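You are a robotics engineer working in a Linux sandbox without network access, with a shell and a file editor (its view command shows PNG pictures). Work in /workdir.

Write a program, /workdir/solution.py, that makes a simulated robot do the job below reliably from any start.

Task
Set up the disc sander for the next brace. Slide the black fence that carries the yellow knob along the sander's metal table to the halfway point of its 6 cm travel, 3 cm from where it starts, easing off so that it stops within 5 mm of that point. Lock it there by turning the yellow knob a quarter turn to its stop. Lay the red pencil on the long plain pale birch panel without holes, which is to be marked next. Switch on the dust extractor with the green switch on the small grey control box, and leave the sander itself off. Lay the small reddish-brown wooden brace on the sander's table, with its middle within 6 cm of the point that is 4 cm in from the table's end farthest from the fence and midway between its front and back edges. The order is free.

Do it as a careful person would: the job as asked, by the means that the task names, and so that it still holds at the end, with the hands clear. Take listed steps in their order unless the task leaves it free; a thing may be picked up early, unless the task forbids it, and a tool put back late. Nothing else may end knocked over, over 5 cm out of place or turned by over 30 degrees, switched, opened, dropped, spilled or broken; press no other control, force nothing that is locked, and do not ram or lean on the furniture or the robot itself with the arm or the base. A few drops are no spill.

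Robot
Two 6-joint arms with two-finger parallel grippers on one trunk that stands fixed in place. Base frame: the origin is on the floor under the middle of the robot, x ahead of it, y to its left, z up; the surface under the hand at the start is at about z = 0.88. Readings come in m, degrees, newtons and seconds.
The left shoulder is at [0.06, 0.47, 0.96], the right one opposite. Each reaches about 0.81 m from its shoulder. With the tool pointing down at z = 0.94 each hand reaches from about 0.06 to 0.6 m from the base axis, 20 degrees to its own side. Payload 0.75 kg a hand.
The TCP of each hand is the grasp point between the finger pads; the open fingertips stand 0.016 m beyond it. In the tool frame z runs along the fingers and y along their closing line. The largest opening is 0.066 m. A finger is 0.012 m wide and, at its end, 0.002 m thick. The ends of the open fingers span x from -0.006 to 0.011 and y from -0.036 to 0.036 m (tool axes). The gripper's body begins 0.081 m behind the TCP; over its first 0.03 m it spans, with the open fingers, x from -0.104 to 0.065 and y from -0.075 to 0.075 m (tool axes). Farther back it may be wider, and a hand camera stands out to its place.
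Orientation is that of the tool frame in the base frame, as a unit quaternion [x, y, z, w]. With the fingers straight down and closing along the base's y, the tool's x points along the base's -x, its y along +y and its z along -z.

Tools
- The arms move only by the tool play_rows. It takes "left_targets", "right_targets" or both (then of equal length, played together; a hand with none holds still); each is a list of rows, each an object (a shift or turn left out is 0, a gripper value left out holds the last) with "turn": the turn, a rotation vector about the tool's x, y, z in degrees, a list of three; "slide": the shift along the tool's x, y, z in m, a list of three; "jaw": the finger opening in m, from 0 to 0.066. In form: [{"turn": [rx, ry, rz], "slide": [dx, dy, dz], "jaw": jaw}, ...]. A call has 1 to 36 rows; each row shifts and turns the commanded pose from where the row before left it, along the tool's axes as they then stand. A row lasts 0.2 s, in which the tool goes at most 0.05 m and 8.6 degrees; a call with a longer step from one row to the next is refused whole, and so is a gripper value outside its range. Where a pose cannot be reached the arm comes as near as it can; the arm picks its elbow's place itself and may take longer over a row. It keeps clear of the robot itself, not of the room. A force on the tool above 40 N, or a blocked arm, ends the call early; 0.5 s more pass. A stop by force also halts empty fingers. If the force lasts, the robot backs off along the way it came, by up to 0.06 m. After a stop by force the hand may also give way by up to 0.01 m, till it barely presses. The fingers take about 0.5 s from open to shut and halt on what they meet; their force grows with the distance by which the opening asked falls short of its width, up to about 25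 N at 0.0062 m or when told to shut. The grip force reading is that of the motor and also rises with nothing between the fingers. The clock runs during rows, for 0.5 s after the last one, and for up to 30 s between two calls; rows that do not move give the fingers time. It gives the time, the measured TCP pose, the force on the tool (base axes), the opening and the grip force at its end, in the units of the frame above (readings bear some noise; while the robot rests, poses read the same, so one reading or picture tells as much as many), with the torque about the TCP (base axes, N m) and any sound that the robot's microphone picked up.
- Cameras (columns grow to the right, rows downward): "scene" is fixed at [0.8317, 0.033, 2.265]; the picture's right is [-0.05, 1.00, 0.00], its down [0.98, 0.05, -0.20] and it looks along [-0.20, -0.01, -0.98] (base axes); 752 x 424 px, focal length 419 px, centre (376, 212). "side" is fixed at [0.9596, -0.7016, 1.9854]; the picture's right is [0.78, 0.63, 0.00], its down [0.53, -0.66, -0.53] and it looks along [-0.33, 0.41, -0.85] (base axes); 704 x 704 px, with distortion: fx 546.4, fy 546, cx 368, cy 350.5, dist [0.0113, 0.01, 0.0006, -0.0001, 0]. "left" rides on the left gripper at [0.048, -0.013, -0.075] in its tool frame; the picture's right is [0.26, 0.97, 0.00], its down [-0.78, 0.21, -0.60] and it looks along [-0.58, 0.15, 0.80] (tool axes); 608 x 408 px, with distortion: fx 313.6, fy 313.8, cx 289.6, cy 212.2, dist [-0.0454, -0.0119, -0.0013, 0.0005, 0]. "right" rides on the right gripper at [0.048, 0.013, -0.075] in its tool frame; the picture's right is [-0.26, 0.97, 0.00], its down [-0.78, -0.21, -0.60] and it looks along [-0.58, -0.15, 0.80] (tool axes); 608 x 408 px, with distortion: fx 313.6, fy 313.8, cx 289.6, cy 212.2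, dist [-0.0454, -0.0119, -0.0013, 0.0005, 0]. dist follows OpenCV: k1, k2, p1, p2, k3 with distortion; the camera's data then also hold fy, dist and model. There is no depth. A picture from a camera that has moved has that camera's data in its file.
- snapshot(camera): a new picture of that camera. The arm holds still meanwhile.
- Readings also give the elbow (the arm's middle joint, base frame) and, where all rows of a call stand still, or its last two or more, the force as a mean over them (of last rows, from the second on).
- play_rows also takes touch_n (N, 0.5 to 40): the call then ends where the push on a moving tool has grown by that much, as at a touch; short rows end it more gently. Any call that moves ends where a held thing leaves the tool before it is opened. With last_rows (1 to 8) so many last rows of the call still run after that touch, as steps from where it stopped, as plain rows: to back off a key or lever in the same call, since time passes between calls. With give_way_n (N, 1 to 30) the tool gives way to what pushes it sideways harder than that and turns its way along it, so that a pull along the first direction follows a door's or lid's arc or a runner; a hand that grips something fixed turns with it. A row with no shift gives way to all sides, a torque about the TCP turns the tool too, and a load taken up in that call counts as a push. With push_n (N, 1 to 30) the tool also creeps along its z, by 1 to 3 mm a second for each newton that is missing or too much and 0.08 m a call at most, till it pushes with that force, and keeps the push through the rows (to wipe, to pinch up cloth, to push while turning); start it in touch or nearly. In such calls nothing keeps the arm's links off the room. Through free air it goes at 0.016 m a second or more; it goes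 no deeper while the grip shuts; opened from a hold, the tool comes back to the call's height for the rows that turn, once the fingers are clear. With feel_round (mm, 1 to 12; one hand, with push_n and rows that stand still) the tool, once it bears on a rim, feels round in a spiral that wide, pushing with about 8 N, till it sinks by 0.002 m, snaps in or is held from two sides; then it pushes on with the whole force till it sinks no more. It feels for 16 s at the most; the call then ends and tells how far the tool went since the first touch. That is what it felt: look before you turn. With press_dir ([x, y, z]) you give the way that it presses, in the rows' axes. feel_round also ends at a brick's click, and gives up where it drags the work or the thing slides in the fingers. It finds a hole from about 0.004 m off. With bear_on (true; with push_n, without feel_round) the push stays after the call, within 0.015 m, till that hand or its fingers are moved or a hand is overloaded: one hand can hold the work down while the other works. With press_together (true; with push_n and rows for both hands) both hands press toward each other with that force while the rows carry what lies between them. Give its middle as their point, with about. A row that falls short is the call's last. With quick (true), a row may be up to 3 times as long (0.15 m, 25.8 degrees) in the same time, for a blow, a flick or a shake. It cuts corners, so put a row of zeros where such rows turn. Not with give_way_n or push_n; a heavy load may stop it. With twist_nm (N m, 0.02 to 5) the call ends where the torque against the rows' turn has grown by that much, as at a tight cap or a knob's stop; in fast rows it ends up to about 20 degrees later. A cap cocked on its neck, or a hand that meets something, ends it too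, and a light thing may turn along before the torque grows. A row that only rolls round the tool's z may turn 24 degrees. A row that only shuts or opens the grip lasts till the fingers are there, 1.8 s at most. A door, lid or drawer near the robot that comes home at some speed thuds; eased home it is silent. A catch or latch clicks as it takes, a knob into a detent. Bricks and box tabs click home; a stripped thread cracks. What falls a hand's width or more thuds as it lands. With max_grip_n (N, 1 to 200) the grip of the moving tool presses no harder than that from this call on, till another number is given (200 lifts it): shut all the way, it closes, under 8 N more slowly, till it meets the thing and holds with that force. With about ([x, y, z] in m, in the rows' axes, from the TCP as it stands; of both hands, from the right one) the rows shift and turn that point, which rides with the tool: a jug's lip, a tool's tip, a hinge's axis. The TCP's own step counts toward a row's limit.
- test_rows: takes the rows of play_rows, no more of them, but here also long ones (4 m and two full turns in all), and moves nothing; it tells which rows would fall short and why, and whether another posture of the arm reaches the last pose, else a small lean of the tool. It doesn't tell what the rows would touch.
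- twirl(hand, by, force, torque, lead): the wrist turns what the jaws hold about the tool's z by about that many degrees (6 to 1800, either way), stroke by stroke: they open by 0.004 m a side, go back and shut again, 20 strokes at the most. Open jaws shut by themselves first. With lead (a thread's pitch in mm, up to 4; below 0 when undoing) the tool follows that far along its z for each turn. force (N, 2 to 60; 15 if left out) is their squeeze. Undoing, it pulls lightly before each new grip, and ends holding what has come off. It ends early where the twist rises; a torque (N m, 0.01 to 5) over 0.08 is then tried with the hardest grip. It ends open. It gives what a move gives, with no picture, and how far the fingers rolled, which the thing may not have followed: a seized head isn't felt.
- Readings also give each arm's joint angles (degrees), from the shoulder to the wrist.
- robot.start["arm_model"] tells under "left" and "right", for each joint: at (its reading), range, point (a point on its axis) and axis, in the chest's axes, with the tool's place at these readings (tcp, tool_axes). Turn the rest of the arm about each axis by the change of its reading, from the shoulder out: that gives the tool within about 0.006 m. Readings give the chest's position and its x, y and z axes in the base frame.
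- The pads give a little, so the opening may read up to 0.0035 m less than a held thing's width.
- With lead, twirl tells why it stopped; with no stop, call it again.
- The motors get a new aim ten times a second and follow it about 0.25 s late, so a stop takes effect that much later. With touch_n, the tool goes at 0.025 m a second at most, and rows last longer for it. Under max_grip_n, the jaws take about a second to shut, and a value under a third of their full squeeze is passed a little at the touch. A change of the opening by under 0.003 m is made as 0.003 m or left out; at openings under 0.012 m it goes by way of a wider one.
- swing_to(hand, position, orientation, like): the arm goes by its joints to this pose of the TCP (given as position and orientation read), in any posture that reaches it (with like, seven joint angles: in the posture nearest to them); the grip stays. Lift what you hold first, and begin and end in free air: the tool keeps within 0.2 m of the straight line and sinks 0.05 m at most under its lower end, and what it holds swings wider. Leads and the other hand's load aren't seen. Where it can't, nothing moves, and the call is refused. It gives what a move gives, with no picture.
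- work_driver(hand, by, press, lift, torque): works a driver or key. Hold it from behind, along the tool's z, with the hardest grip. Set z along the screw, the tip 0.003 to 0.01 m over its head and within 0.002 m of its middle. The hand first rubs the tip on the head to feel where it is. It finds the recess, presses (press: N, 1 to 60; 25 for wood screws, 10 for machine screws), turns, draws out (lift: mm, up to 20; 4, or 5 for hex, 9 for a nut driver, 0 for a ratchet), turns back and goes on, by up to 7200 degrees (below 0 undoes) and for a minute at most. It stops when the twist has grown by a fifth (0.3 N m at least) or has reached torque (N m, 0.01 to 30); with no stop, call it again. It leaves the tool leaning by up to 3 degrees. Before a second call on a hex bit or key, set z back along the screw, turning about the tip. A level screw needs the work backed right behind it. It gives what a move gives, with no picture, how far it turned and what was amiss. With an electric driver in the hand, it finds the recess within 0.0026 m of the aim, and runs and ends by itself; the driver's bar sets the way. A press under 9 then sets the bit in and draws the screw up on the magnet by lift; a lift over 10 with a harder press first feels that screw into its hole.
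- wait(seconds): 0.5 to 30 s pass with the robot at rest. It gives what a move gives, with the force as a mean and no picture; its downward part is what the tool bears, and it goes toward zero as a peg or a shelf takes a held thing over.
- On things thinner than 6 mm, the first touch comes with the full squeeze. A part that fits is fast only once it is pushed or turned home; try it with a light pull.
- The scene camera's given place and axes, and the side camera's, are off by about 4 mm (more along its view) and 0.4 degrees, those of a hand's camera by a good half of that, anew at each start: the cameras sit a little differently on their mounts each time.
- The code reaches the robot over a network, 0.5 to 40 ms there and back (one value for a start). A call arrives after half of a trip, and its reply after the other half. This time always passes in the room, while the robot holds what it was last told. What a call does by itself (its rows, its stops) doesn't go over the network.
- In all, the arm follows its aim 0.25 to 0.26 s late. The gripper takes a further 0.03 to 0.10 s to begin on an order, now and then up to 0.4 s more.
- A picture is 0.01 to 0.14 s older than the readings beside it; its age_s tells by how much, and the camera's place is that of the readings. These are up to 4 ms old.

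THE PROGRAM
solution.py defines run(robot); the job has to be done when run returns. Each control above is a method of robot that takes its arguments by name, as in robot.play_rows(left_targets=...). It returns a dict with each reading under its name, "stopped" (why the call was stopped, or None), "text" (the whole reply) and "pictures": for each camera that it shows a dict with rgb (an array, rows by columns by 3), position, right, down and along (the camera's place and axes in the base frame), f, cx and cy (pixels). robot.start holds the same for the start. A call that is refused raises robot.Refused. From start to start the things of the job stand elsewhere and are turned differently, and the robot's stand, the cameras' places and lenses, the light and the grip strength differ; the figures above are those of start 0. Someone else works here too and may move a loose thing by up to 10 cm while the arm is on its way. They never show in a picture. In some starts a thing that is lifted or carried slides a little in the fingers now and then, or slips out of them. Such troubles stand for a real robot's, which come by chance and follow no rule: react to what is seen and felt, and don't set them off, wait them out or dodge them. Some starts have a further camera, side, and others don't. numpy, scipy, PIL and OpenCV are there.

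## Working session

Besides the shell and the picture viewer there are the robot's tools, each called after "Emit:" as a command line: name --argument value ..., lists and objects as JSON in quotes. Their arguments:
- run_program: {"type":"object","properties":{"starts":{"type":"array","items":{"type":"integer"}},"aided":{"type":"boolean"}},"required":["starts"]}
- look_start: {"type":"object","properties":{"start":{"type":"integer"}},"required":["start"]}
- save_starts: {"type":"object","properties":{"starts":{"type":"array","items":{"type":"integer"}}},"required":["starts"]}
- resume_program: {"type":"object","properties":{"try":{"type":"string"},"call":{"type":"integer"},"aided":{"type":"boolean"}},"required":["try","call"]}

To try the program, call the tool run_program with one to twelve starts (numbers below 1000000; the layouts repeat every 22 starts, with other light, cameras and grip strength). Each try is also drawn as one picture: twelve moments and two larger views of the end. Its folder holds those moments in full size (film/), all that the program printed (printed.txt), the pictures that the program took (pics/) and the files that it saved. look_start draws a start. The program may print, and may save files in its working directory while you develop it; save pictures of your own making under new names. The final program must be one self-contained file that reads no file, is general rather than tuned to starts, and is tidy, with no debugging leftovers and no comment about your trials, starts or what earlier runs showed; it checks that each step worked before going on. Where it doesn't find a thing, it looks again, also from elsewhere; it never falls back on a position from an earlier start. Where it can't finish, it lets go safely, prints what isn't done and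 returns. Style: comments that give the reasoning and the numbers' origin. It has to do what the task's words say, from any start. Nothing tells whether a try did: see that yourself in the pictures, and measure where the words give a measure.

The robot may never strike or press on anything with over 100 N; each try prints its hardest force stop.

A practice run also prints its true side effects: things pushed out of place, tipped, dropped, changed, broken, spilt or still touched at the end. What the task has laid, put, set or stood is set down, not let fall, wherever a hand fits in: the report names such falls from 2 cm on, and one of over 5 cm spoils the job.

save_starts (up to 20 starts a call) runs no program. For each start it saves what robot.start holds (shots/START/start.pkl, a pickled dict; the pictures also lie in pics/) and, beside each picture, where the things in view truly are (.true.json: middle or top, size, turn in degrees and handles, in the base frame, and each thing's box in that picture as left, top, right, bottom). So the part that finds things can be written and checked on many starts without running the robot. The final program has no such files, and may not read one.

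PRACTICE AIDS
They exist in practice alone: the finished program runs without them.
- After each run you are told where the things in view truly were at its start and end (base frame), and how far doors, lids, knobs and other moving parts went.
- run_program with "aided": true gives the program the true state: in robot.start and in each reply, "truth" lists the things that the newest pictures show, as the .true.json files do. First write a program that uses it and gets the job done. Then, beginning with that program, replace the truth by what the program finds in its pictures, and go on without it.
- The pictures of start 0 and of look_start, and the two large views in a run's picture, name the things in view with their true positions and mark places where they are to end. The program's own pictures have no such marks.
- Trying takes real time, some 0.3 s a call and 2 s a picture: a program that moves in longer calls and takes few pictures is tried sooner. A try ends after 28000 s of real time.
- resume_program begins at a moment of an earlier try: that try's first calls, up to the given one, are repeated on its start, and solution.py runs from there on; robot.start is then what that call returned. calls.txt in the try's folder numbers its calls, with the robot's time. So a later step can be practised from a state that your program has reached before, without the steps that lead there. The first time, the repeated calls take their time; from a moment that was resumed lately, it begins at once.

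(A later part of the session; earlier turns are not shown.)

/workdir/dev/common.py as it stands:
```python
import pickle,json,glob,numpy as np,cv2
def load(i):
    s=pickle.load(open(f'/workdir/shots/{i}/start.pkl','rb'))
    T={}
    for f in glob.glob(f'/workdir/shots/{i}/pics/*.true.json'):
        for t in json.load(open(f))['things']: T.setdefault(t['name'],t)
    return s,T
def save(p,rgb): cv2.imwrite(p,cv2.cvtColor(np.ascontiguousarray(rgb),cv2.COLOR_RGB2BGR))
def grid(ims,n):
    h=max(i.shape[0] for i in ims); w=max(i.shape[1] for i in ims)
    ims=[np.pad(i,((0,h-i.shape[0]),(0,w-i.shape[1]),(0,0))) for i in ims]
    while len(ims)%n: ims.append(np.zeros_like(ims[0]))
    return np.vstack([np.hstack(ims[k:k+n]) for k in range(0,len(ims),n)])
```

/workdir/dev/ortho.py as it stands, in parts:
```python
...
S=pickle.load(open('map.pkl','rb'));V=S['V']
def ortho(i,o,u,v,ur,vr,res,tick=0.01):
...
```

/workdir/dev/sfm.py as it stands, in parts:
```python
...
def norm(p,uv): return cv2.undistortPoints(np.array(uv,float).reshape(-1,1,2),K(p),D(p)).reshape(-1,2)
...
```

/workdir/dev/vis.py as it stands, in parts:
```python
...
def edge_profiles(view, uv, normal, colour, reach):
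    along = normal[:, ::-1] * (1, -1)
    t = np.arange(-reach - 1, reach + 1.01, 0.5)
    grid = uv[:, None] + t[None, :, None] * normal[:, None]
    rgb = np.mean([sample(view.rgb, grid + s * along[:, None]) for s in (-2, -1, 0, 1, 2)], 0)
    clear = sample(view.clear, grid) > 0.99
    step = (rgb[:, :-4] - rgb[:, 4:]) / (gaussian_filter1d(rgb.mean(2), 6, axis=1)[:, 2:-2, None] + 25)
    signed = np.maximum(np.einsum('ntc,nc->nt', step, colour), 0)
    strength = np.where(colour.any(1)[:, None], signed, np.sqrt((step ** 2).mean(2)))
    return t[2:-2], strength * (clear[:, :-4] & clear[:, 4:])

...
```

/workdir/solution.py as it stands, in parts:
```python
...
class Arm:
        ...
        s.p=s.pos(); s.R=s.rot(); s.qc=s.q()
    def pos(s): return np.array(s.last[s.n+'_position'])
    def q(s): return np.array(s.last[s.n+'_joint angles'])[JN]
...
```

View /workdir/pics/a.png

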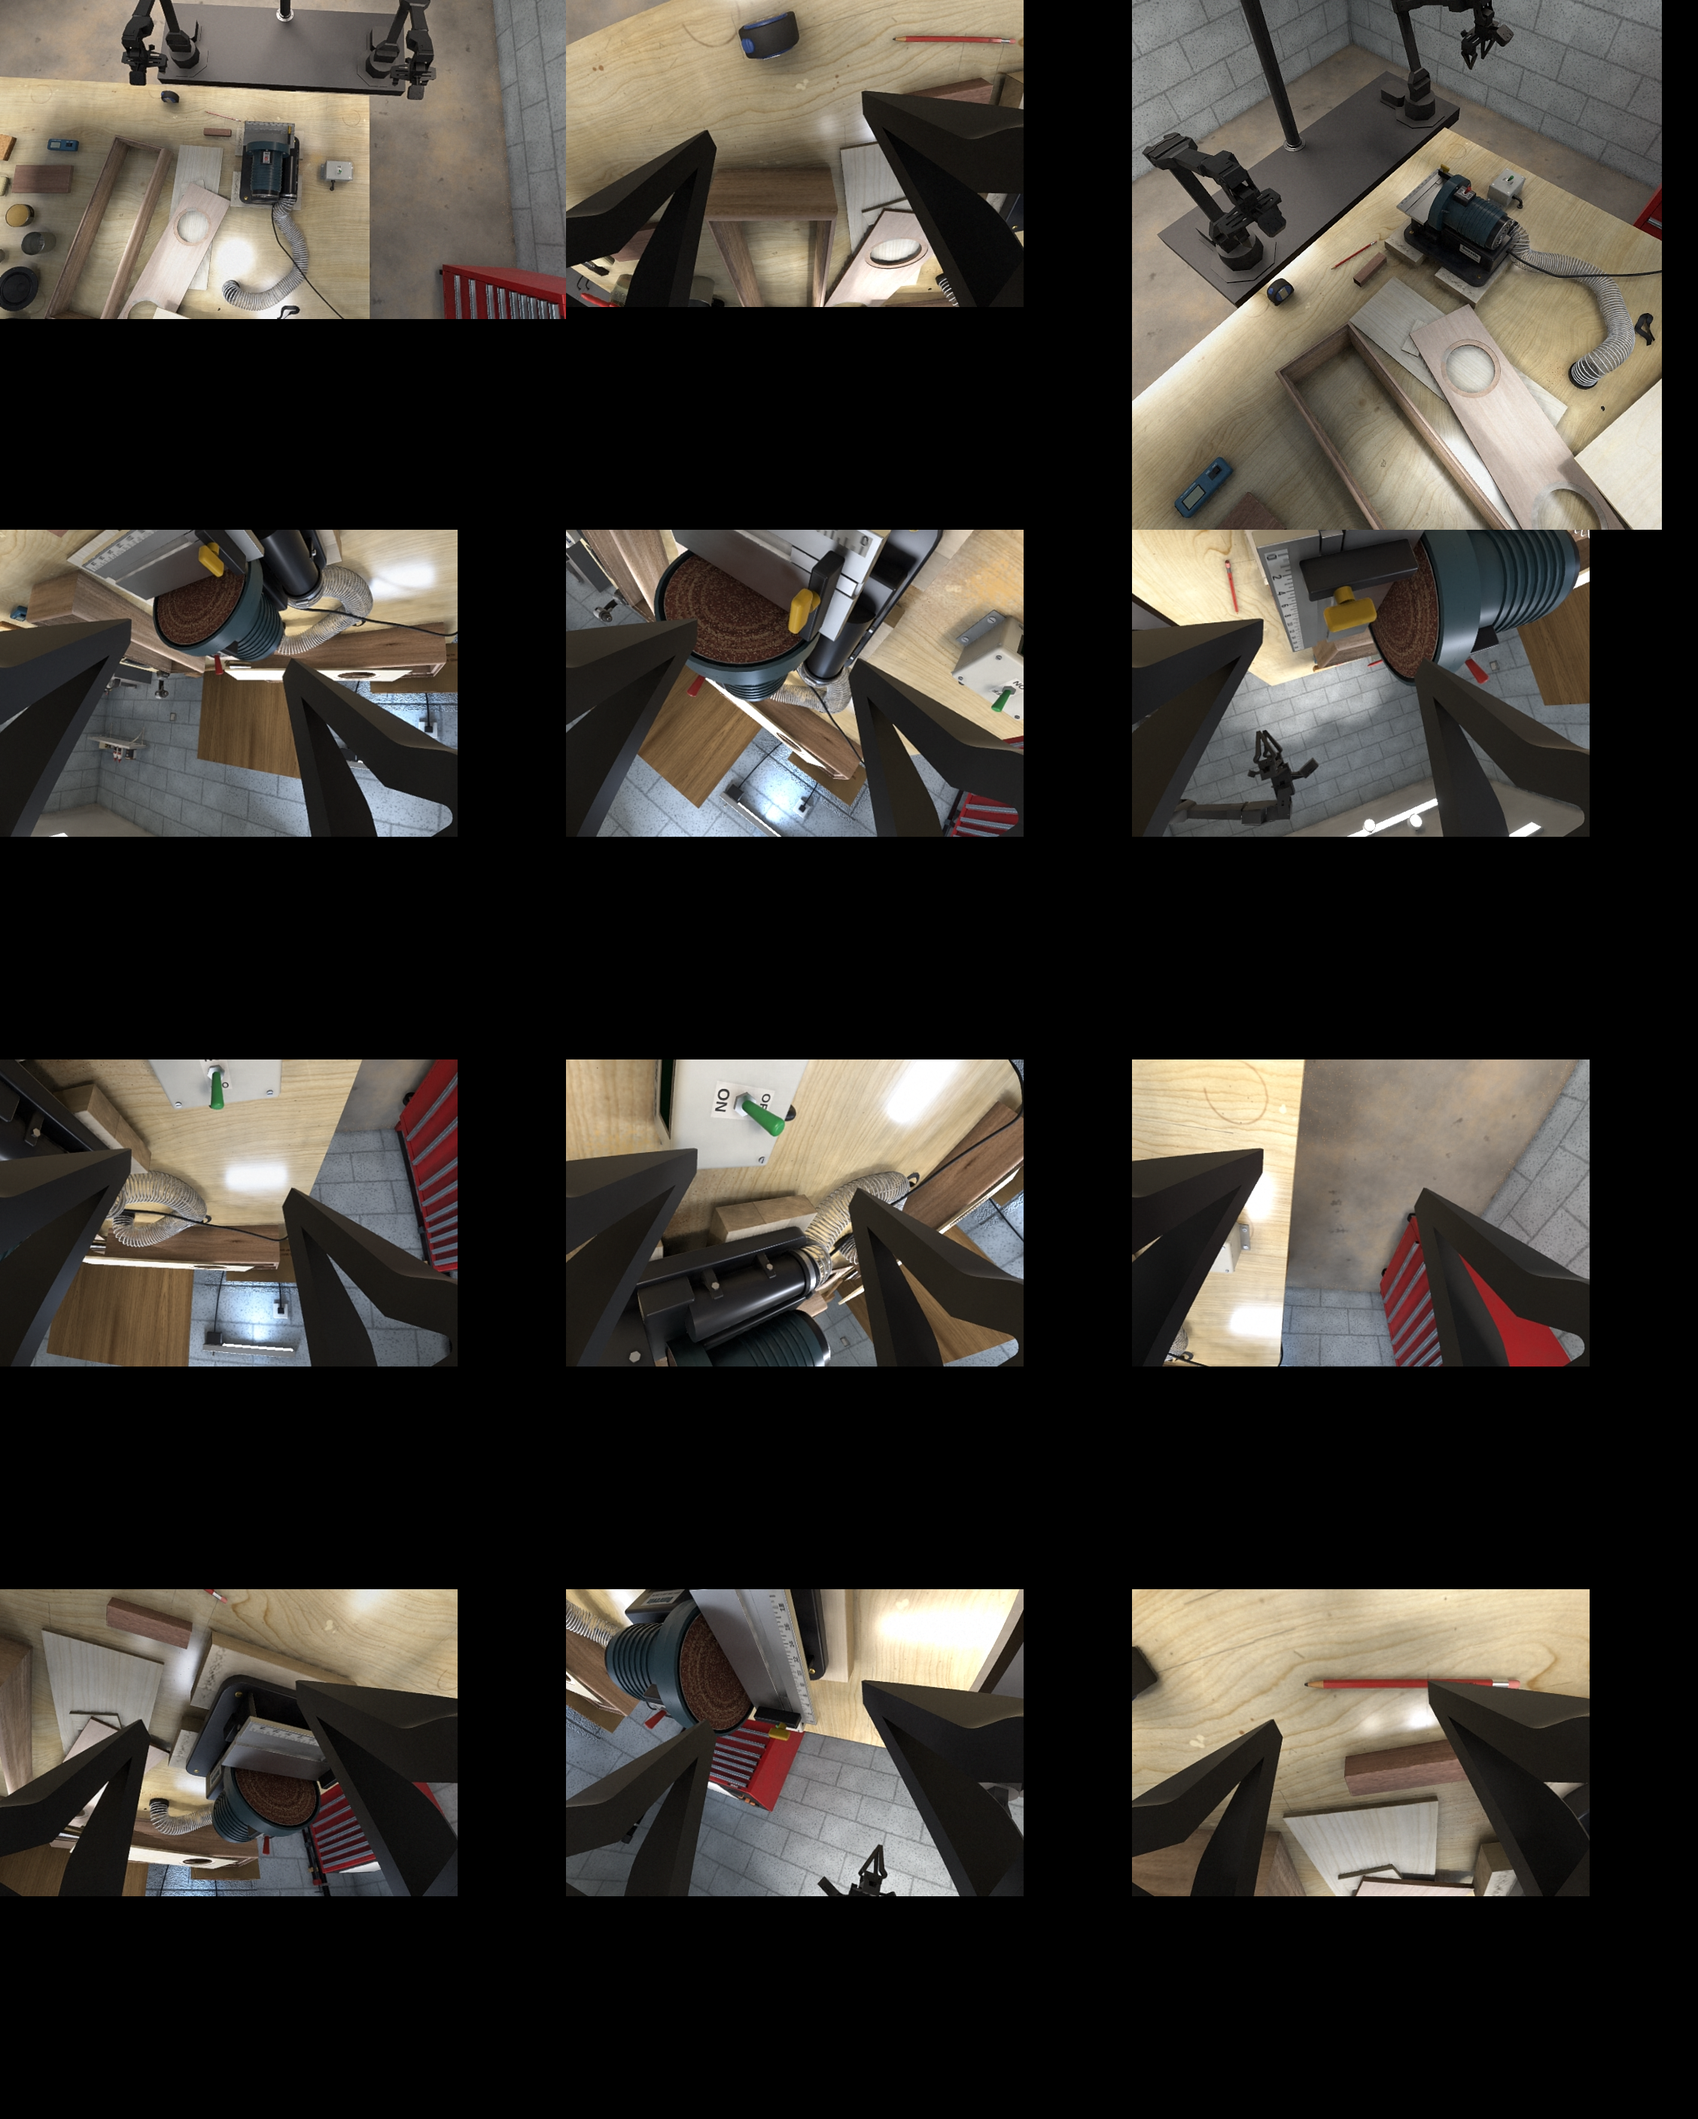

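```bash
cd /workdir/dev; cat > /tmp/a.py <<'E'
import sys
sys.path.insert(0,'/workdir/dev')
from ortho import *
a=np.radians(-103);u=[np.cos(a),np.sin(a),0];v=[np.sin(a),-np.cos(a),0]
ims=[ortho(i,[.368,-.256,.885],u,v,(-.11,.11),(-.025,.025),1/4000) for i in (97,98,99,100)]
save('/workdir/pics/a.png',np.vstack(ims))
G=S['X'][S['good']];F=G[(G[:,1]<-.42)&(G[:,1]>-.75)&(G[:,0]>.5)&(G[:,0]<1.0)&(G[:,2]>.89)];print(F[np.argsort(F[:,2])][-12:].round(3))
save('/workdir/pics/b.png',grid([V[i]['pic']['rgb'] for i in (101,102,103,104,105,106)],2))
E
python /tmp/a.py
```

```text
[[ 0.601 -0.471  0.984]
 [ 0.614 -0.473  0.985]
 [ 0.689 -0.486  0.985]
 [ 0.626 -0.476  0.985]
 [ 0.666 -0.479  0.987]
 [ 0.551 -0.471  0.987]
 [ 0.557 -0.461  0.988]
 [ 0.553 -0.464  0.993]
 [ 0.528 -0.575  0.994]
 [ 0.561 -0.461  0.998]
 [ 0.563 -0.474  1.003]
 [ 0.807 -0.477  1.011]]/workdir/dev/ortho.py:7: RuntimeWarning: overflow encountered in cast
  uv=cv2.projectPoints(Y,np.zeros(3),np.zeros(3),K(p),D(p))[0].reshape(U.shape+(2,)).astype(np.float32)
```

View /workdir/pics/a.png

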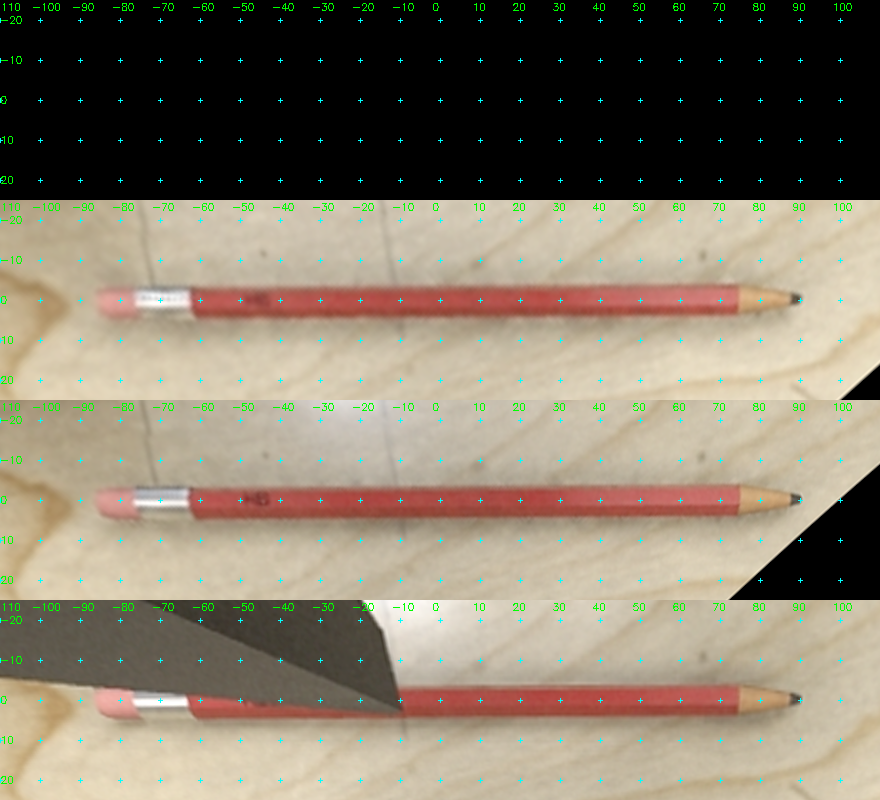

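View /workdir/pics/b.png

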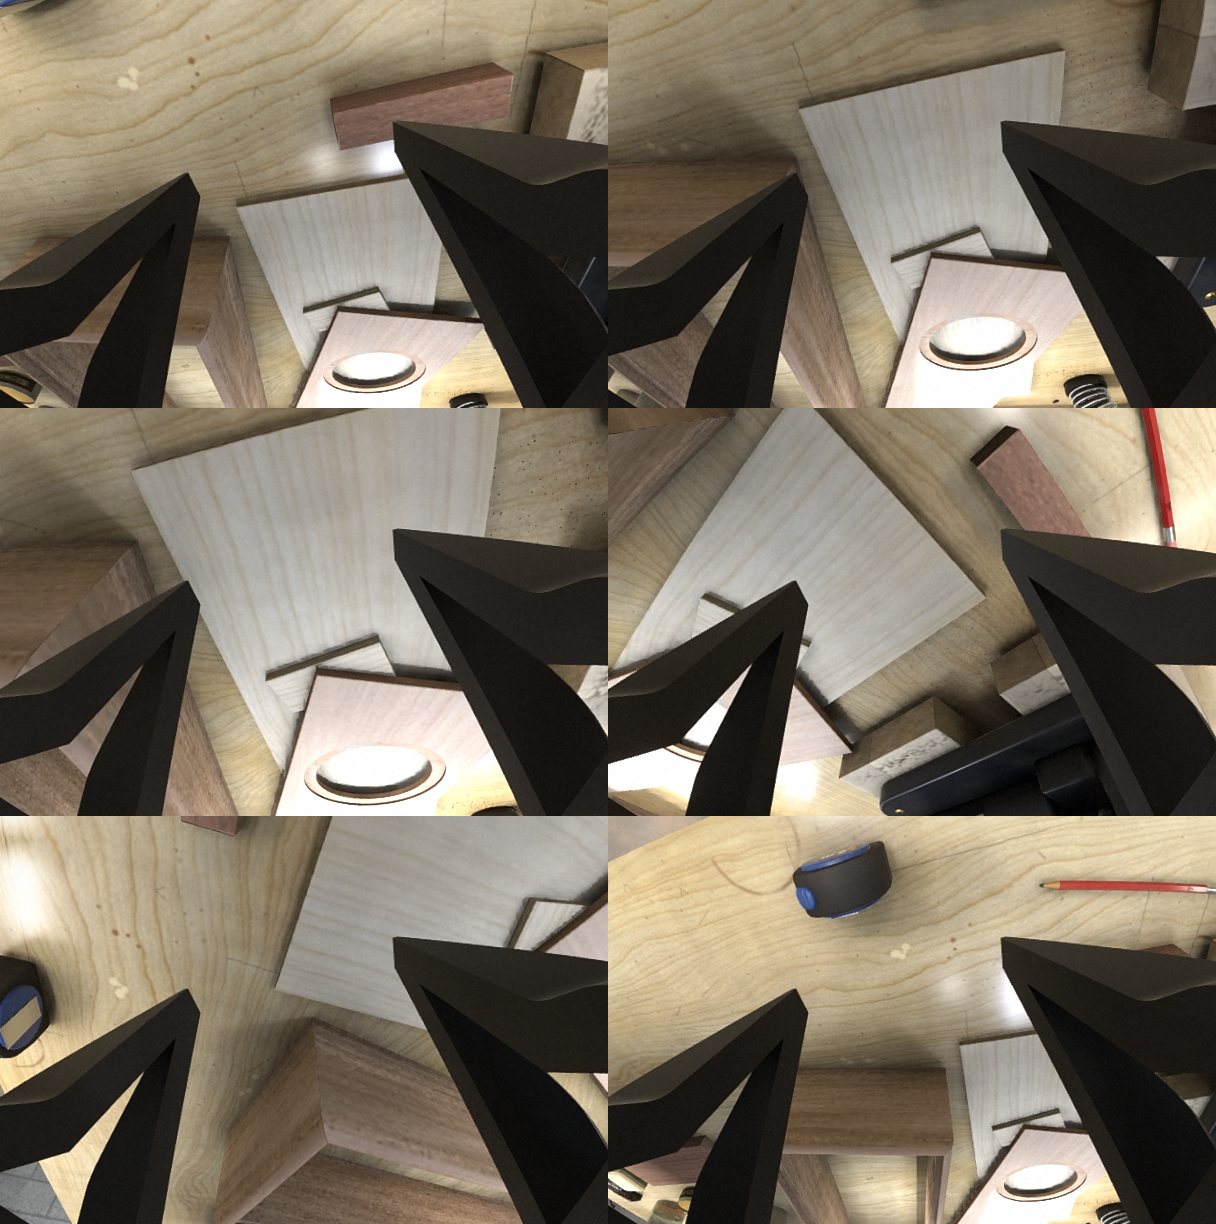

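```bash
mkdir -p /workdir/dev/src; cd /workdir/dev/src
cat > p1.py <<'E'
"""Set up the disc sander: fence, lock, brace, pencil and dust extractor.

The scene camera tells roughly where things are. The arms' readings are degrees off, so
the hand cameras do the rest: edge models of the things are fitted to their pictures,
and one Kalman filter learns the things' places and the arms' errors together. Every
step is checked in a new picture and done again if it didn't take.

Lengths are in metres and angles in degrees. A pose is a 4 x 4 matrix. The things' sizes
are the task's, or else their build as measured in close pictures; no place is assumed.
"""
import itertools

import cv2
import numpy as np
from numpy.linalg import inv, norm
from scipy.ndimage import gaussian_filter1d, maximum_filter1d
from scipy.spatial.transform import Rotation

BENCH = 0.88        # the bench top's height, from the robot's description
TIP = 0.016         # the fingertips stand this far beyond the TCP
WIDE_OPEN = 0.066


class Failed(Exception):
    """A step can't be carried out as planned."""


# ------------------------------------------------------------------------------ geometry

def unit(v):
    v = np.asarray(v, float)
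    return v / np.maximum(norm(v, axis=-1, keepdims=True), 1e-12)


def pose(at=(0, 0, 0), turn=(0, 0, 0)):
    T = np.eye(4)
    T[:3, :3] = cv2.Rodrigues(np.radians(np.asarray(turn, float)))[0]
    T[:3, 3] = at
    return T


def level(x, y, z, yaw):
    return pose((x, y, z), (0, 0, yaw))


def tool_pose(at, heading, tilt, roll=0.0):
    """Fingers pointing down, swung by tilt toward the heading, then rolled about themselves."""
    return level(*at, heading) @ pose(turn=(0, 180 - tilt, 0)) @ pose(turn=(0, 0, roll))


def apply(T, points):
    return np.asarray(points, float) @ T[:3, :3].T + T[:3, 3]


def turn_of(T):
    return Rotation.from_matrix(T[:3, :3]).as_rotvec(degrees=True)


def between(A, B, share):
    T = A @ pose(turn=share * turn_of(inv(A) @ B))
    T[:3, 3] += share * (B - A)[:3, 3]
    return T


def moved(T, shift):
    return pose(shift) @ T


def wrap(angle, period=360):
    return (angle + period / 2) % period - period / 2


def lattice(*axes):
    """All combinations of the values along each axis, one to a row."""
    return np.stack(np.meshgrid(*axes, indexing='ij'), -1).reshape(-1, len(axes)).astype(float)


def spread(reach, count):
    return np.linspace(-reach, reach, count)


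class Box:
    def __init__(self, centre, half):
        self.centre, self.half = np.array(centre, float), np.array(half, float)

    def corners(self):
        return self.centre + self.half * lattice((-1, 1), (-1, 1), (-1, 1))

    def distance(self, points):
        """Distance of the points from the box, negative inside it."""
        out = np.abs(points - self.centre) - self.half
        return norm(np.maximum(out, 0), axis=-1) + np.minimum(out.max(-1), 0)

    def hides(self, eye, points):
        ray = points - eye
        ray = np.where(np.abs(ray) < 1e-9, 1e-9, ray)
        a, b = (self.centre - self.half - eye) / ray, (self.centre + self.half - eye) / ray
        enter, leave = np.minimum(a, b).max(1), np.maximum(a, b).min(1)
        return (enter < leave) & (enter > 0) & (enter < 0.99)

    def edges(self, eye, spacing, colour=None, radius=0.0):
        """The edges seen from the eye; with a colour, only the outline. Radius rounds them."""
        half, axes, rows = self.half - radius, np.eye(3), []
        for k, si, sj in itertools.product(range(3), (-1, 1), (-1, 1)):
            i, j = (k + 1) % 3, (k + 2) % 3
            corner = si * axes[i] + sj * axes[j]
            mid = self.centre + corner * half
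            faces = int(si * (eye - mid)[i] > 0) + int(sj * (eye - mid)[j] > 0)
            if half[k] > 0.001 and (faces == 1 or (faces == 2 and colour is None)):
                out = unit(np.cross(axes[k], eye - mid))
                out *= np.sign(out @ corner)
                mid, along = mid + radius * out, half[k] * axes[k]
                rows.append(edge(mid - along, mid + along, spacing, out, colour))
        return np.vstack(rows)


def edge(a, b, spacing, outward=(0, 0, 0), colour=None):
    """Points along an edge. Each row: place, direction, outward side, colour of the inner side."""
    a, b = np.asarray(a, float), np.asarray(b, float)
    count = max(1, round(norm(b - a) / spacing))
    rest = np.r_[unit(b - a), outward, np.zeros(3) if colour is None else colour]
    share = (np.arange(count)[:, None] + 0.5) / count
    return np.hstack([a + share * (b - a), np.tile(rest, (count, 1))])


E
cat > p2.py <<'E'
# ------------------------------------------------------------------------------ pictures

# Weights on the logarithms of red, green and blue. Only differences between neighbouring
# spots are used, so brightness and colour cast drop out.
YELLOW = np.array([0.5, 0.5, -1.0])
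RED = np.array([1.0, -1.0, 0.0])
GREEN = np.array([-0.7, 1.0, -0.3])
TEAL = np.array([-1.0, 0.5, 0.5])
DARK = np.full(3, -1 / 3)
BROWN = 2 * RED + 0.5 * DARK


def sample(image, pixels):
    """The image's values at these pixels; zero outside it."""
    flat = np.clip(pixels, -9, 9999).astype(np.float32).reshape(-1, 2)
    rows = np.resize(flat, (len(flat) // 1024 + 1, 1024, 2))    # remap wants a small 2-D grid
    values = cv2.remap(image, rows, None, cv2.INTER_LINEAR).reshape(-1, *image.shape[2:])
    return values[:len(flat)].reshape(pixels.shape[:-1] + image.shape[2:])


class View:
    """A picture, its lens, and which of its pixels are clear of the robot."""

    def __init__(self, picture):
        self.rgb = cv2.GaussianBlur(np.asarray(picture['rgb'], np.float32), (0, 0), 0.6)
        self.log = np.log(self.rgb + 10)        # the offset keeps grain in black from counting
        self.clear = np.ones(self.rgb.shape[:2], np.float32)
        self.focal = np.array([picture['f'], picture.get('fy', picture['f'])])
        self.centre = np.array([picture['cx'], picture['cy']])
        self.dist = np.array(picture.get('dist', np.zeros(5)), float)
        axes = np.array([picture['right'], picture['down'], picture['along']]).T
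        self.given_pose = pose(picture['position'], turn_of(axes))

    def camera(self, state):
        return self.given_pose

    def pixels(self, points):
        """Pixels of points in the camera's frame, by OpenCV's lens model."""
        k1, k2, p1, p2, k3 = self.dist
        z = np.maximum(points[..., 2], 0.002)
        x, y = points[..., 0] / z, points[..., 1] / z
        r = np.minimum(x * x + y * y, 2.0)      # past the picture's corners the model folds back
        gain = 1 + r * (k1 + r * (k2 + r * k3))
        u = x * gain + 2 * p1 * x * y + p2 * (r + 2 * x * x)
        v = y * gain + 2 * p2 * x * y + p1 * (r + 2 * y * y)
        return np.stack([u, v], -1) * self.focal + self.centre

    def without(self, *solids):
        """The mask of clear pixels, less what these sets of corners (camera frame) cover."""
        mask = self.clear.copy()
        for corners in solids:
            if corners[:, 2].min() > 0:
                hull = cv2.convexHull(self.pixels(corners).round().astype(np.int32))
                cv2.fillConvexPoly(mask, hull, 0)
        return mask

    def edge_strength(self, mask, pixels, normals, colours, reach):
        """Relative contrast at half-pixel steps along each normal, reach pixels either way."""
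        steps = np.arange(-reach - 1, reach + 1.01, 0.5)
        grid = pixels[:, None] + steps[:, None] * normals[:, None]
        along = normals[:, None, ::-1] * (1, -1)
        rgb = np.mean([sample(self.rgb, grid + s * along) for s in range(-2, 3)], 0)
        step = (rgb[:, :-4] - rgb[:, 4:]) / (gaussian_filter1d(rgb, 6, axis=1)[:, 2:-2] + 20)
        coloured = np.maximum(np.einsum('ntc,nc->nt', step, colours), 0)
        strength = np.where(colours.any(1)[:, None], coloured, np.sqrt((step ** 2).mean(2)))
        clear = sample(mask, grid) > 0.99
        return steps[2:-2], strength * (clear[:, :-4] & clear[:, 4:])


def edge_peaks(steps, strength):
    """Sub-pixel places of the contrast peaks, and from 0 to 1 how surely each is an edge."""
    peak = (strength == maximum_filter1d(strength, 7, axis=1)) & (strength > 0.04)  # over grain
    left, right = np.roll(strength, 1, 1), np.roll(strength, -1, 1)
    peak &= (left > 0) & (right > 0)
    peak[:, [0, -1]] = False
    shift = 0.25 * (left - right) / np.minimum(left + right - 2 * strength, -1e-6)
    return steps + np.clip(shift, -0.25, 0.25), peak * strength / (strength + 0.12)


def search(view, state, thing, mask, centre, reach, yaws):
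    """Try the thing at all places within reach of the centre; best (score, x, y, yaw)."""
    to_camera = inv(view.camera(state))
    probes = thing.probes(state)
    ends = np.cumsum([len(group) for group in probes])
    points = np.vstack(probes)

    def colours_at(places, yaw, spots):
        spots = apply(level(0, 0, thing.height(state), yaw), spots)
        pixels = view.pixels(apply(to_camera, np.pad(places, ((0, 0), (0, 1)))[:, None] + spots))
        return np.where(sample(mask, pixels)[..., None] > 0.99, sample(view.log, pixels), np.nan)

    def best_of(places, angles):
        scores = np.array([thing.score(*np.split(colours_at(places, yaw, points), ends[:-1], 1))
                           for yaw in angles])
        scores = np.nan_to_num(scores, nan=-9)
        k, i = np.unravel_index(scores.argmax(), scores.shape)
        return np.r_[scores[k, i], places[i], angles[k]]

    # Only the places where the thing's key point has most of its colour are worth trying.
    places = centre + lattice(*[np.arange(-reach, reach, thing.grain)] * 2)
    places = places[norm(places - centre, axis=1) <= reach]
    ring = thing.surround * np.array([(1, 0, 0), (0, 1, 0), (-1, 0, 0), (0, -1, 0)])
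    tint = colours_at(places, 0, np.vstack([(0, 0, 0), ring])) @ thing.tint
    hint = np.nan_to_num(tint[:, 0] - average(tint[:, 1:]), nan=-9)
    best = best_of(places[np.argsort(-hint)[:3000]], yaws)
    for step in (thing.grain, thing.grain / 3):
        best = best_of(best[1:3] + lattice(*[spread(2 * step, 7)] * 2), best[3] + spread(800 * step, 7))
    return best


def average(values):
    """Mean over a group of probes (axis 1) that are in view; NaN where none is."""
    seen = np.isfinite(values)
    return np.where(seen.any(1), np.where(seen, values, 0).sum(1) / np.maximum(seen.sum(1), 1), np.nan)


def vote(contrast, enough):
    """From -1 to 1, how well a row of probes shows a contrast; hidden ones count for nothing."""
    return np.nan_to_num(np.clip(contrast / enough, -1, 1)).mean(1)


E
cat > p3.py <<'E'
# -------------------------------------------------------------------------------- things
# A thing's state is x, y, z and yaw of its frame, then the positions of its moving parts.
# It is found by the colours at a few probes, and measured by its edges.

class Thing:
    grain = 0.003           # step of the search, about a pixel of the scene camera
    yaws = np.arange(-90, 90, 4.0)
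    solids = ()             # boxes that the hand must keep clear of
    marks = np.zeros((1, 3))

    def frame(self, state):
        return level(*state[self.name][:4])

    def height(self, state):
        return state[self.name][2]

    def frames(self, state):
        """The pose of each part."""
        return [self.frame(state)]

    def blinds(self):
        """Boxes (part, box) that hide edges of the other parts."""
        return []


class Pencil(Thing):
    """Its frame lies in the middle of the red paint, which is 137 mm long and 7.5 mm thick."""
    name, above_bench, tint, surround, sure = 'pencil', 0.004, RED, 0.012, 0.3
    body = Box((0, 0, 0), (0.0685, 0.00375, 0.00375))
    solids = (Box((0, 0, 0), (0.093, 0.004, 0.004)),)
    marks = lattice((-0.06, 0.06), [0], [0])

    def probes(self, state):
        along = np.r_[spread(0.066, 15), -0.105, -0.075, 0.075, 0.105]
        return [lattice(along, [side], [0]) for side in (0, -0.011, 0.011)]

    def score(self, middle, left, right):
        # A line that is redder than both its sides, and that ends where the paint does.
        ridge = middle @ RED - np.fmax(left @ RED, right @ RED)
        return vote(ridge[:, :15], 0.25) + 0.2 * vote(ridge[:, :15], 1) - 0.3 * vote(np.maximum(ridge[:, 15:], 0), 0.4)

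    def edges(self, eyes):
        sides = self.body.edges(eyes[0], 0.004, RED, self.body.half[1])
        ends = [edge((x, -0.0015, 0.002), (x, 0.0015, 0.002), 0.001, (x, 0, 0), RED) for x in (-0.0685, 0.0685)]
        return [np.vstack([sides, *ends])]


class Brace(Thing):
    name, above_bench, tint, surround, sure = 'brace', 0.015, BROWN, 0.04, 0.5
    grain = 0.004
    body = Box((0, 0, 0), (0.06, 0.015, 0.015))
    solids = (body,)
    marks = lattice((-0.05, 0.05), [0], [0])

    def probes(self, state):
        along = spread(0.052, 7)
        return [lattice(along, (-0.008, 0.008), [0.015]), lattice(along, [-0.033], [0]), lattice(along, [0.033], [0]),
                lattice([-0.076], spread(0.008, 3), [0]), lattice([0.076], spread(0.008, 3), [0])]

    def score(self, top, *around):
        # Evenly reddish-brown, unlike what lies on each of its four sides.
        inside = average(top @ BROWN)[:, None]
        outside = [vote(inside - side @ BROWN, 0.4) for side in around]
        border = average(np.concatenate(around, 1) @ RED)[:, None]
        uneven = average(np.abs(top @ BROWN - inside))
        return np.mean(outside, 0) * np.isfinite(top[..., 0]).mean(1) + 0.5 * (vote(top @ RED - border, 0.12) - 1) - uneven

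    def edges(self, eyes):
        return [self.body.edges(eyes[0], 0.004, BROWN)]


class Panel(Thing):
    """The birch panel's near end: 196 mm wide, 9 mm thick. Its frame is on the top, 60 mm in."""
    name, above_bench, tint, surround, sure = 'panel', 0.009, -YELLOW, 0.125, 0.3
    grain = 0.006
    yaws = np.arange(-60, 61, 4.0)              # it runs away from the robot
    marks = lattice([-0.06], (-0.09, 0.09), [0])

    def probes(self, state):
        across, along = spread(0.085, 7), spread(0.048, 5)
        return [lattice((-0.03, 0, 0.03, 0.05), across, [0]),
                lattice([-0.051], across, [0]), lattice([-0.072], across, [-0.009]),
                lattice(along, [0.089], [0]), lattice(along, [0.110], [-0.009]),
                lattice(along, [-0.089], [0]), lattice(along, [-0.110], [-0.009])]

    def score(self, top, *borders):
        # Plain and less yellow than the bench beyond its end and both sides, yet no darker.
        pale = [vote((outer - inner) @ YELLOW, 0.1) for inner, outer in zip(borders[::2], borders[1::2])]
        top = np.concatenate([top, *borders[::2]], 1)
        uneven = average(norm(top - average(top)[:, None], axis=2))
        darker = average(top @ DARK) - average(np.concatenate(borders[1::2], 1) @ DARK)
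        return 0.7 * np.mean(pale, 0) + 0.3 * np.min(pale, 0) - uneven - np.maximum(darker - 0.2, 0)

    def edges(self, eyes):
        corner = np.array([-0.06, 0.098, 0])
        rows = [edge(corner * (1, -1, 1), corner, 0.006, (-1, 0, 0), -YELLOW - 0.5 * DARK)]
        rows += [edge((-0.06, y, 0), (0.07, y, 0), 0.006, (0, y, 0), -YELLOW - 0.5 * DARK) for y in (-0.098, 0.098)]
        return [np.vstack(rows)]


class ControlBox(Thing):
    """Its frame is the lever's pivot, on the top. The lever tips 22 degrees either way."""
    name, above_bench, tint, surround, sure = 'control box', 0.06, GREEN, 0.03, 0.5
    yaws = np.arange(-44, 45, 4.0)              # it faces the robot
    OFF, ON = 22, -22                           # OFF leans away from the front
    case = Box((0, 0, -0.03), (0.040, 0.055, 0.030))
    lever = Box((0, 0, 0.021), (0.004, 0.004, 0.0135))
    solids = (case,)

    def frames(self, state):
        base = self.frame(state)
        return [base, base @ pose(turn=(0, state[self.name][4], 0))]

    def probes(self, state):
        lever = apply(pose(turn=(0, state[self.name][4], 0)), lattice([0], [0], (0.018, 0.024, 0.03)))
        rim = np.vstack([lattice((-1, 1), spread(0.7, 4), [0]), lattice(spread(0.7, 4), (-1, 1), [0])])
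        return [lever, rim * (0.031, 0.046, 0), rim * (0.049, 0.064, 0)]

    def score(self, lever, top, around):
        green = lever @ GREEN - average(top @ GREEN)[:, None]
        plain = average(norm(top - average(top)[:, None], axis=2))
        return vote(green, 0.15) + 0.3 * vote(green, 1) + 0.5 * vote(norm(top - around, axis=2), 0.3) - plain - 0.4

    def edges(self, eyes):
        rim = self.case.edges(eyes[0], 0.006)
        sides = self.lever.edges(eyes[1], 0.002, GREEN, 0.004)
        sides[:, :3] += sides[:, 6:9] * 0.08 * (sides[:, 2:3] - 0.021)      # it widens toward its head
        return [rim[rim[:, 2] > -0.001], sides]

    def blinds(self):
        return [(1, self.lever)]


class Sander(Thing):
    """Its frame is the knob's wing at the fence's start: x toward the disc, y to the left.

    The state goes on with the fence's travel (along -y) and the knob's turn (clockwise).
    """
    name, above_bench, tint, surround, sure = 'sander', 0.22, YELLOW, 0.02, 0.5
    yaws = np.arange(-44, 45, 3.0)              # its table faces the robot
    table = Box((0.0105, -0.079, -0.043), (0.0503, 0.100, 0.005))
    fence = Box((0.0151, 0, -0.0267), (0.0347, 0.0058, 0.0105))
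    wing = Box((0, 0, 0), (0.015, 0.004, 0.0068))
    housing = Box((0.09, -0.079, -0.03), (0.03, 0.087, 0.087))
    solids = (table, housing,
              Box((0.17, -0.079, -0.01), (0.09, 0.07, 0.07)),           # motor
              Box((0.135, -0.079, 0.075), (0.03, 0.025, 0.03)),         # its own switch
              Box((0.12, -0.079, -0.185), (0.175, 0.137, 0.035)),       # boards and foot
              Box((0.14, -0.075, -0.1), (0.15, 0.115, 0.055)))          # stand and dust pipe

    def frames(self, state):
        base, (travel, turn) = self.frame(state), state[self.name][4:]
        fence = base @ pose((0, -travel, 0))
        return [base, fence, fence @ pose(turn=(0, 0, -turn))]

    def probes(self, state):
        travel, turn = state[self.name][4:]
        knob = apply(level(0, -travel, 0, -turn), lattice(spread(0.009, 3), [0], [0.003]))
        arc = np.radians(spread(60, 7))
        housing = np.c_[np.full(7, 0.085), -0.079 + 0.083 * np.sin(arc), -0.03 + 0.083 * np.cos(arc)]
        motor = lattice((0.18, 0.22), (-0.119, -0.079, -0.039), [0.025])
        table = lattice((-0.03, -0.01), (-0.17, -0.13, -0.09), [-0.038])
        return [knob, np.vstack([housing, motor]), table]

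    def score(self, knob, body, table):
        grey = average(table)[:, None]
        return (vote((knob - grey) @ YELLOW, 0.4) + 0.3 * vote((knob - grey) @ YELLOW, 2)
                + vote((body - grey) @ TEAL, 0.2) - 1)

    def edges(self, eyes):
        top = self.table.centre + (0, 0, 0.005)
        rows = [edge(top + (x, -0.1, 0), top + (x, 0.1, 0), 0.008) for x in (-0.0503, -0.0353, -0.0183, -0.0033)]
        rows += [edge(top + (-0.0503, y, 0), top + (0.0503, y, 0), 0.004) for y in (-0.1, 0.1)]
        disc = top + (0.0542, 0, 0.008)
        if eyes[0][0] < disc[0]:
            rim = [np.array([0, np.sin(a), np.cos(a)]) for a in np.radians(spread(85, 41))]
            rows += [edge(disc + 0.075 * a, disc + 0.075 * b, 1, a, 2 * RED) for a, b in zip(rim, rim[1:])]
        return [np.vstack(rows), self.fence.edges(eyes[1], 0.003, DARK, 0.0015),
                self.wing.edges(eyes[2], 0.0015, YELLOW, 0.0024)]

    def blinds(self):
        return [(1, self.fence), (2, self.wing)]


class Fingers(Thing):
    """The wide open fingers' outline. It tells how the hand's camera sits on its mount."""

    def __init__(self, view):
        self.name, self.view = None, view

    def frames(self, state):
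        return [self.view.tool(state)]

    def edges(self, eyes):
        rows = []
        for side in (-1, 1):
            outline = np.array([(15.2, 47.9, -15.5), (10, 32.2, 14.5), (-1.3, 33, 14.5), (-6.4, 33, -15.5)])
            outline *= (0.001, 0.001 * side, 0.001)
            for a, b, out in zip(outline, outline[1:], ((1, 0, 0), (0, -side, 1), (-1, -side, 0))):
                rows.append(edge(a + 0.1 * (b - a), b - 0.1 * (b - a), norm(b - a) / 20, out, DARK))
        return [np.vstack(rows)]


E
cat > p4.py <<'E'
# ------------------------------------------------------------------------- what is known

class Belief:
    """Kalman filter over named blocks of numbers: the things' states and the arms' errors."""

    def __init__(self):
        self.mean, self.cov, self.slots = np.zeros(0), np.zeros((0, 0)), {}
        self.random = np.random.default_rng(0)

    def __getitem__(self, name):
        return self.mean[self.slots[name]]

    def __contains__(self, name):
        return name in self.slots

    def reset(self, name, mean, sigma, first=0):
        """Set a block's numbers from the first one on, and forget what was known about them."""
        if name not in self.slots:
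            self.slots[name] = len(self.mean) + np.arange(len(mean))
            self.mean, self.cov = np.pad(self.mean, (0, len(mean))), np.pad(self.cov, (0, len(mean)))
        i = self.slots[name][first:first + len(mean)]
        self.mean[i] = mean
        self.cov[i] = self.cov[:, i] = 0
        self.cov[i, i] = np.square(sigma)

    def loosen(self, name, sigma):
        i = self.slots[name]
        self.cov[i, i] += np.square(sigma)

    def fit(self, view, thing, mask, found=None):
        """Fit the thing's edges to a hand's picture, beginning at a place that search found."""
        return Fit(self, view, thing, mask, found)


class Fit:
    """The most likely state after one picture. Nothing is believed until accept is called.

    The unknowns u are whitened: the state is mean + root @ u, with u standard normal.
    """
    NOISE = 2.0     # pixels; more than an edge's own noise, as errors along one edge go together

    def __init__(self, belief, view, thing, mask, found):
        self.belief, self.view, self.thing, self.mask = belief, view, thing, mask
        # No two pictures fit one model of the arm exactly, so each gets a little play of its own.
        belief.reset('play', np.zeros(6), [0.0004] * 3 + [0.15] * 3)
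        self.names = [name for name in (view.arm.name, 'play', thing.name) if name]
        self.slots = np.concatenate([belief.slots[name] for name in self.names])
        self.root = np.linalg.cholesky(belief.cov[np.ix_(self.slots, self.slots)])
        self.u, self.cov = np.zeros(len(self.slots)), np.eye(len(self.slots))
        self.support = np.zeros(len(thing.frames(belief)))
        if found is not None:
            self.start_at(found)
        for _ in range(2):
            if not self.sweep():
                return
        for width in (3, 2, 1.5, 1.2):
            self.refine(width)

    def state(self, u):
        values = self.belief.mean.copy()
        values[self.slots] += self.root @ u
        return {name: values[self.belief.slots[name]] for name in self.names}

    def parts(self, u):
        """The pose of each part in the camera's frame."""
        state = self.state(u)
        to_camera = inv(self.view.camera(state))
        return [to_camera @ frame for frame in self.thing.frames(state)]

    def project(self, points, u):
        return np.vstack([self.view.pixels(apply(T, p)) for T, p in zip(self.parts(u), points)])

    def slopes(self, points):
        """How the points' pixels move with each unknown."""
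        pixels = self.project(points, self.u)
        steps = 0.001 * np.eye(len(self.u))
        return pixels, np.stack([self.project(points, self.u + step) - pixels for step in steps], -1) / 0.001

    def start_at(self, found):
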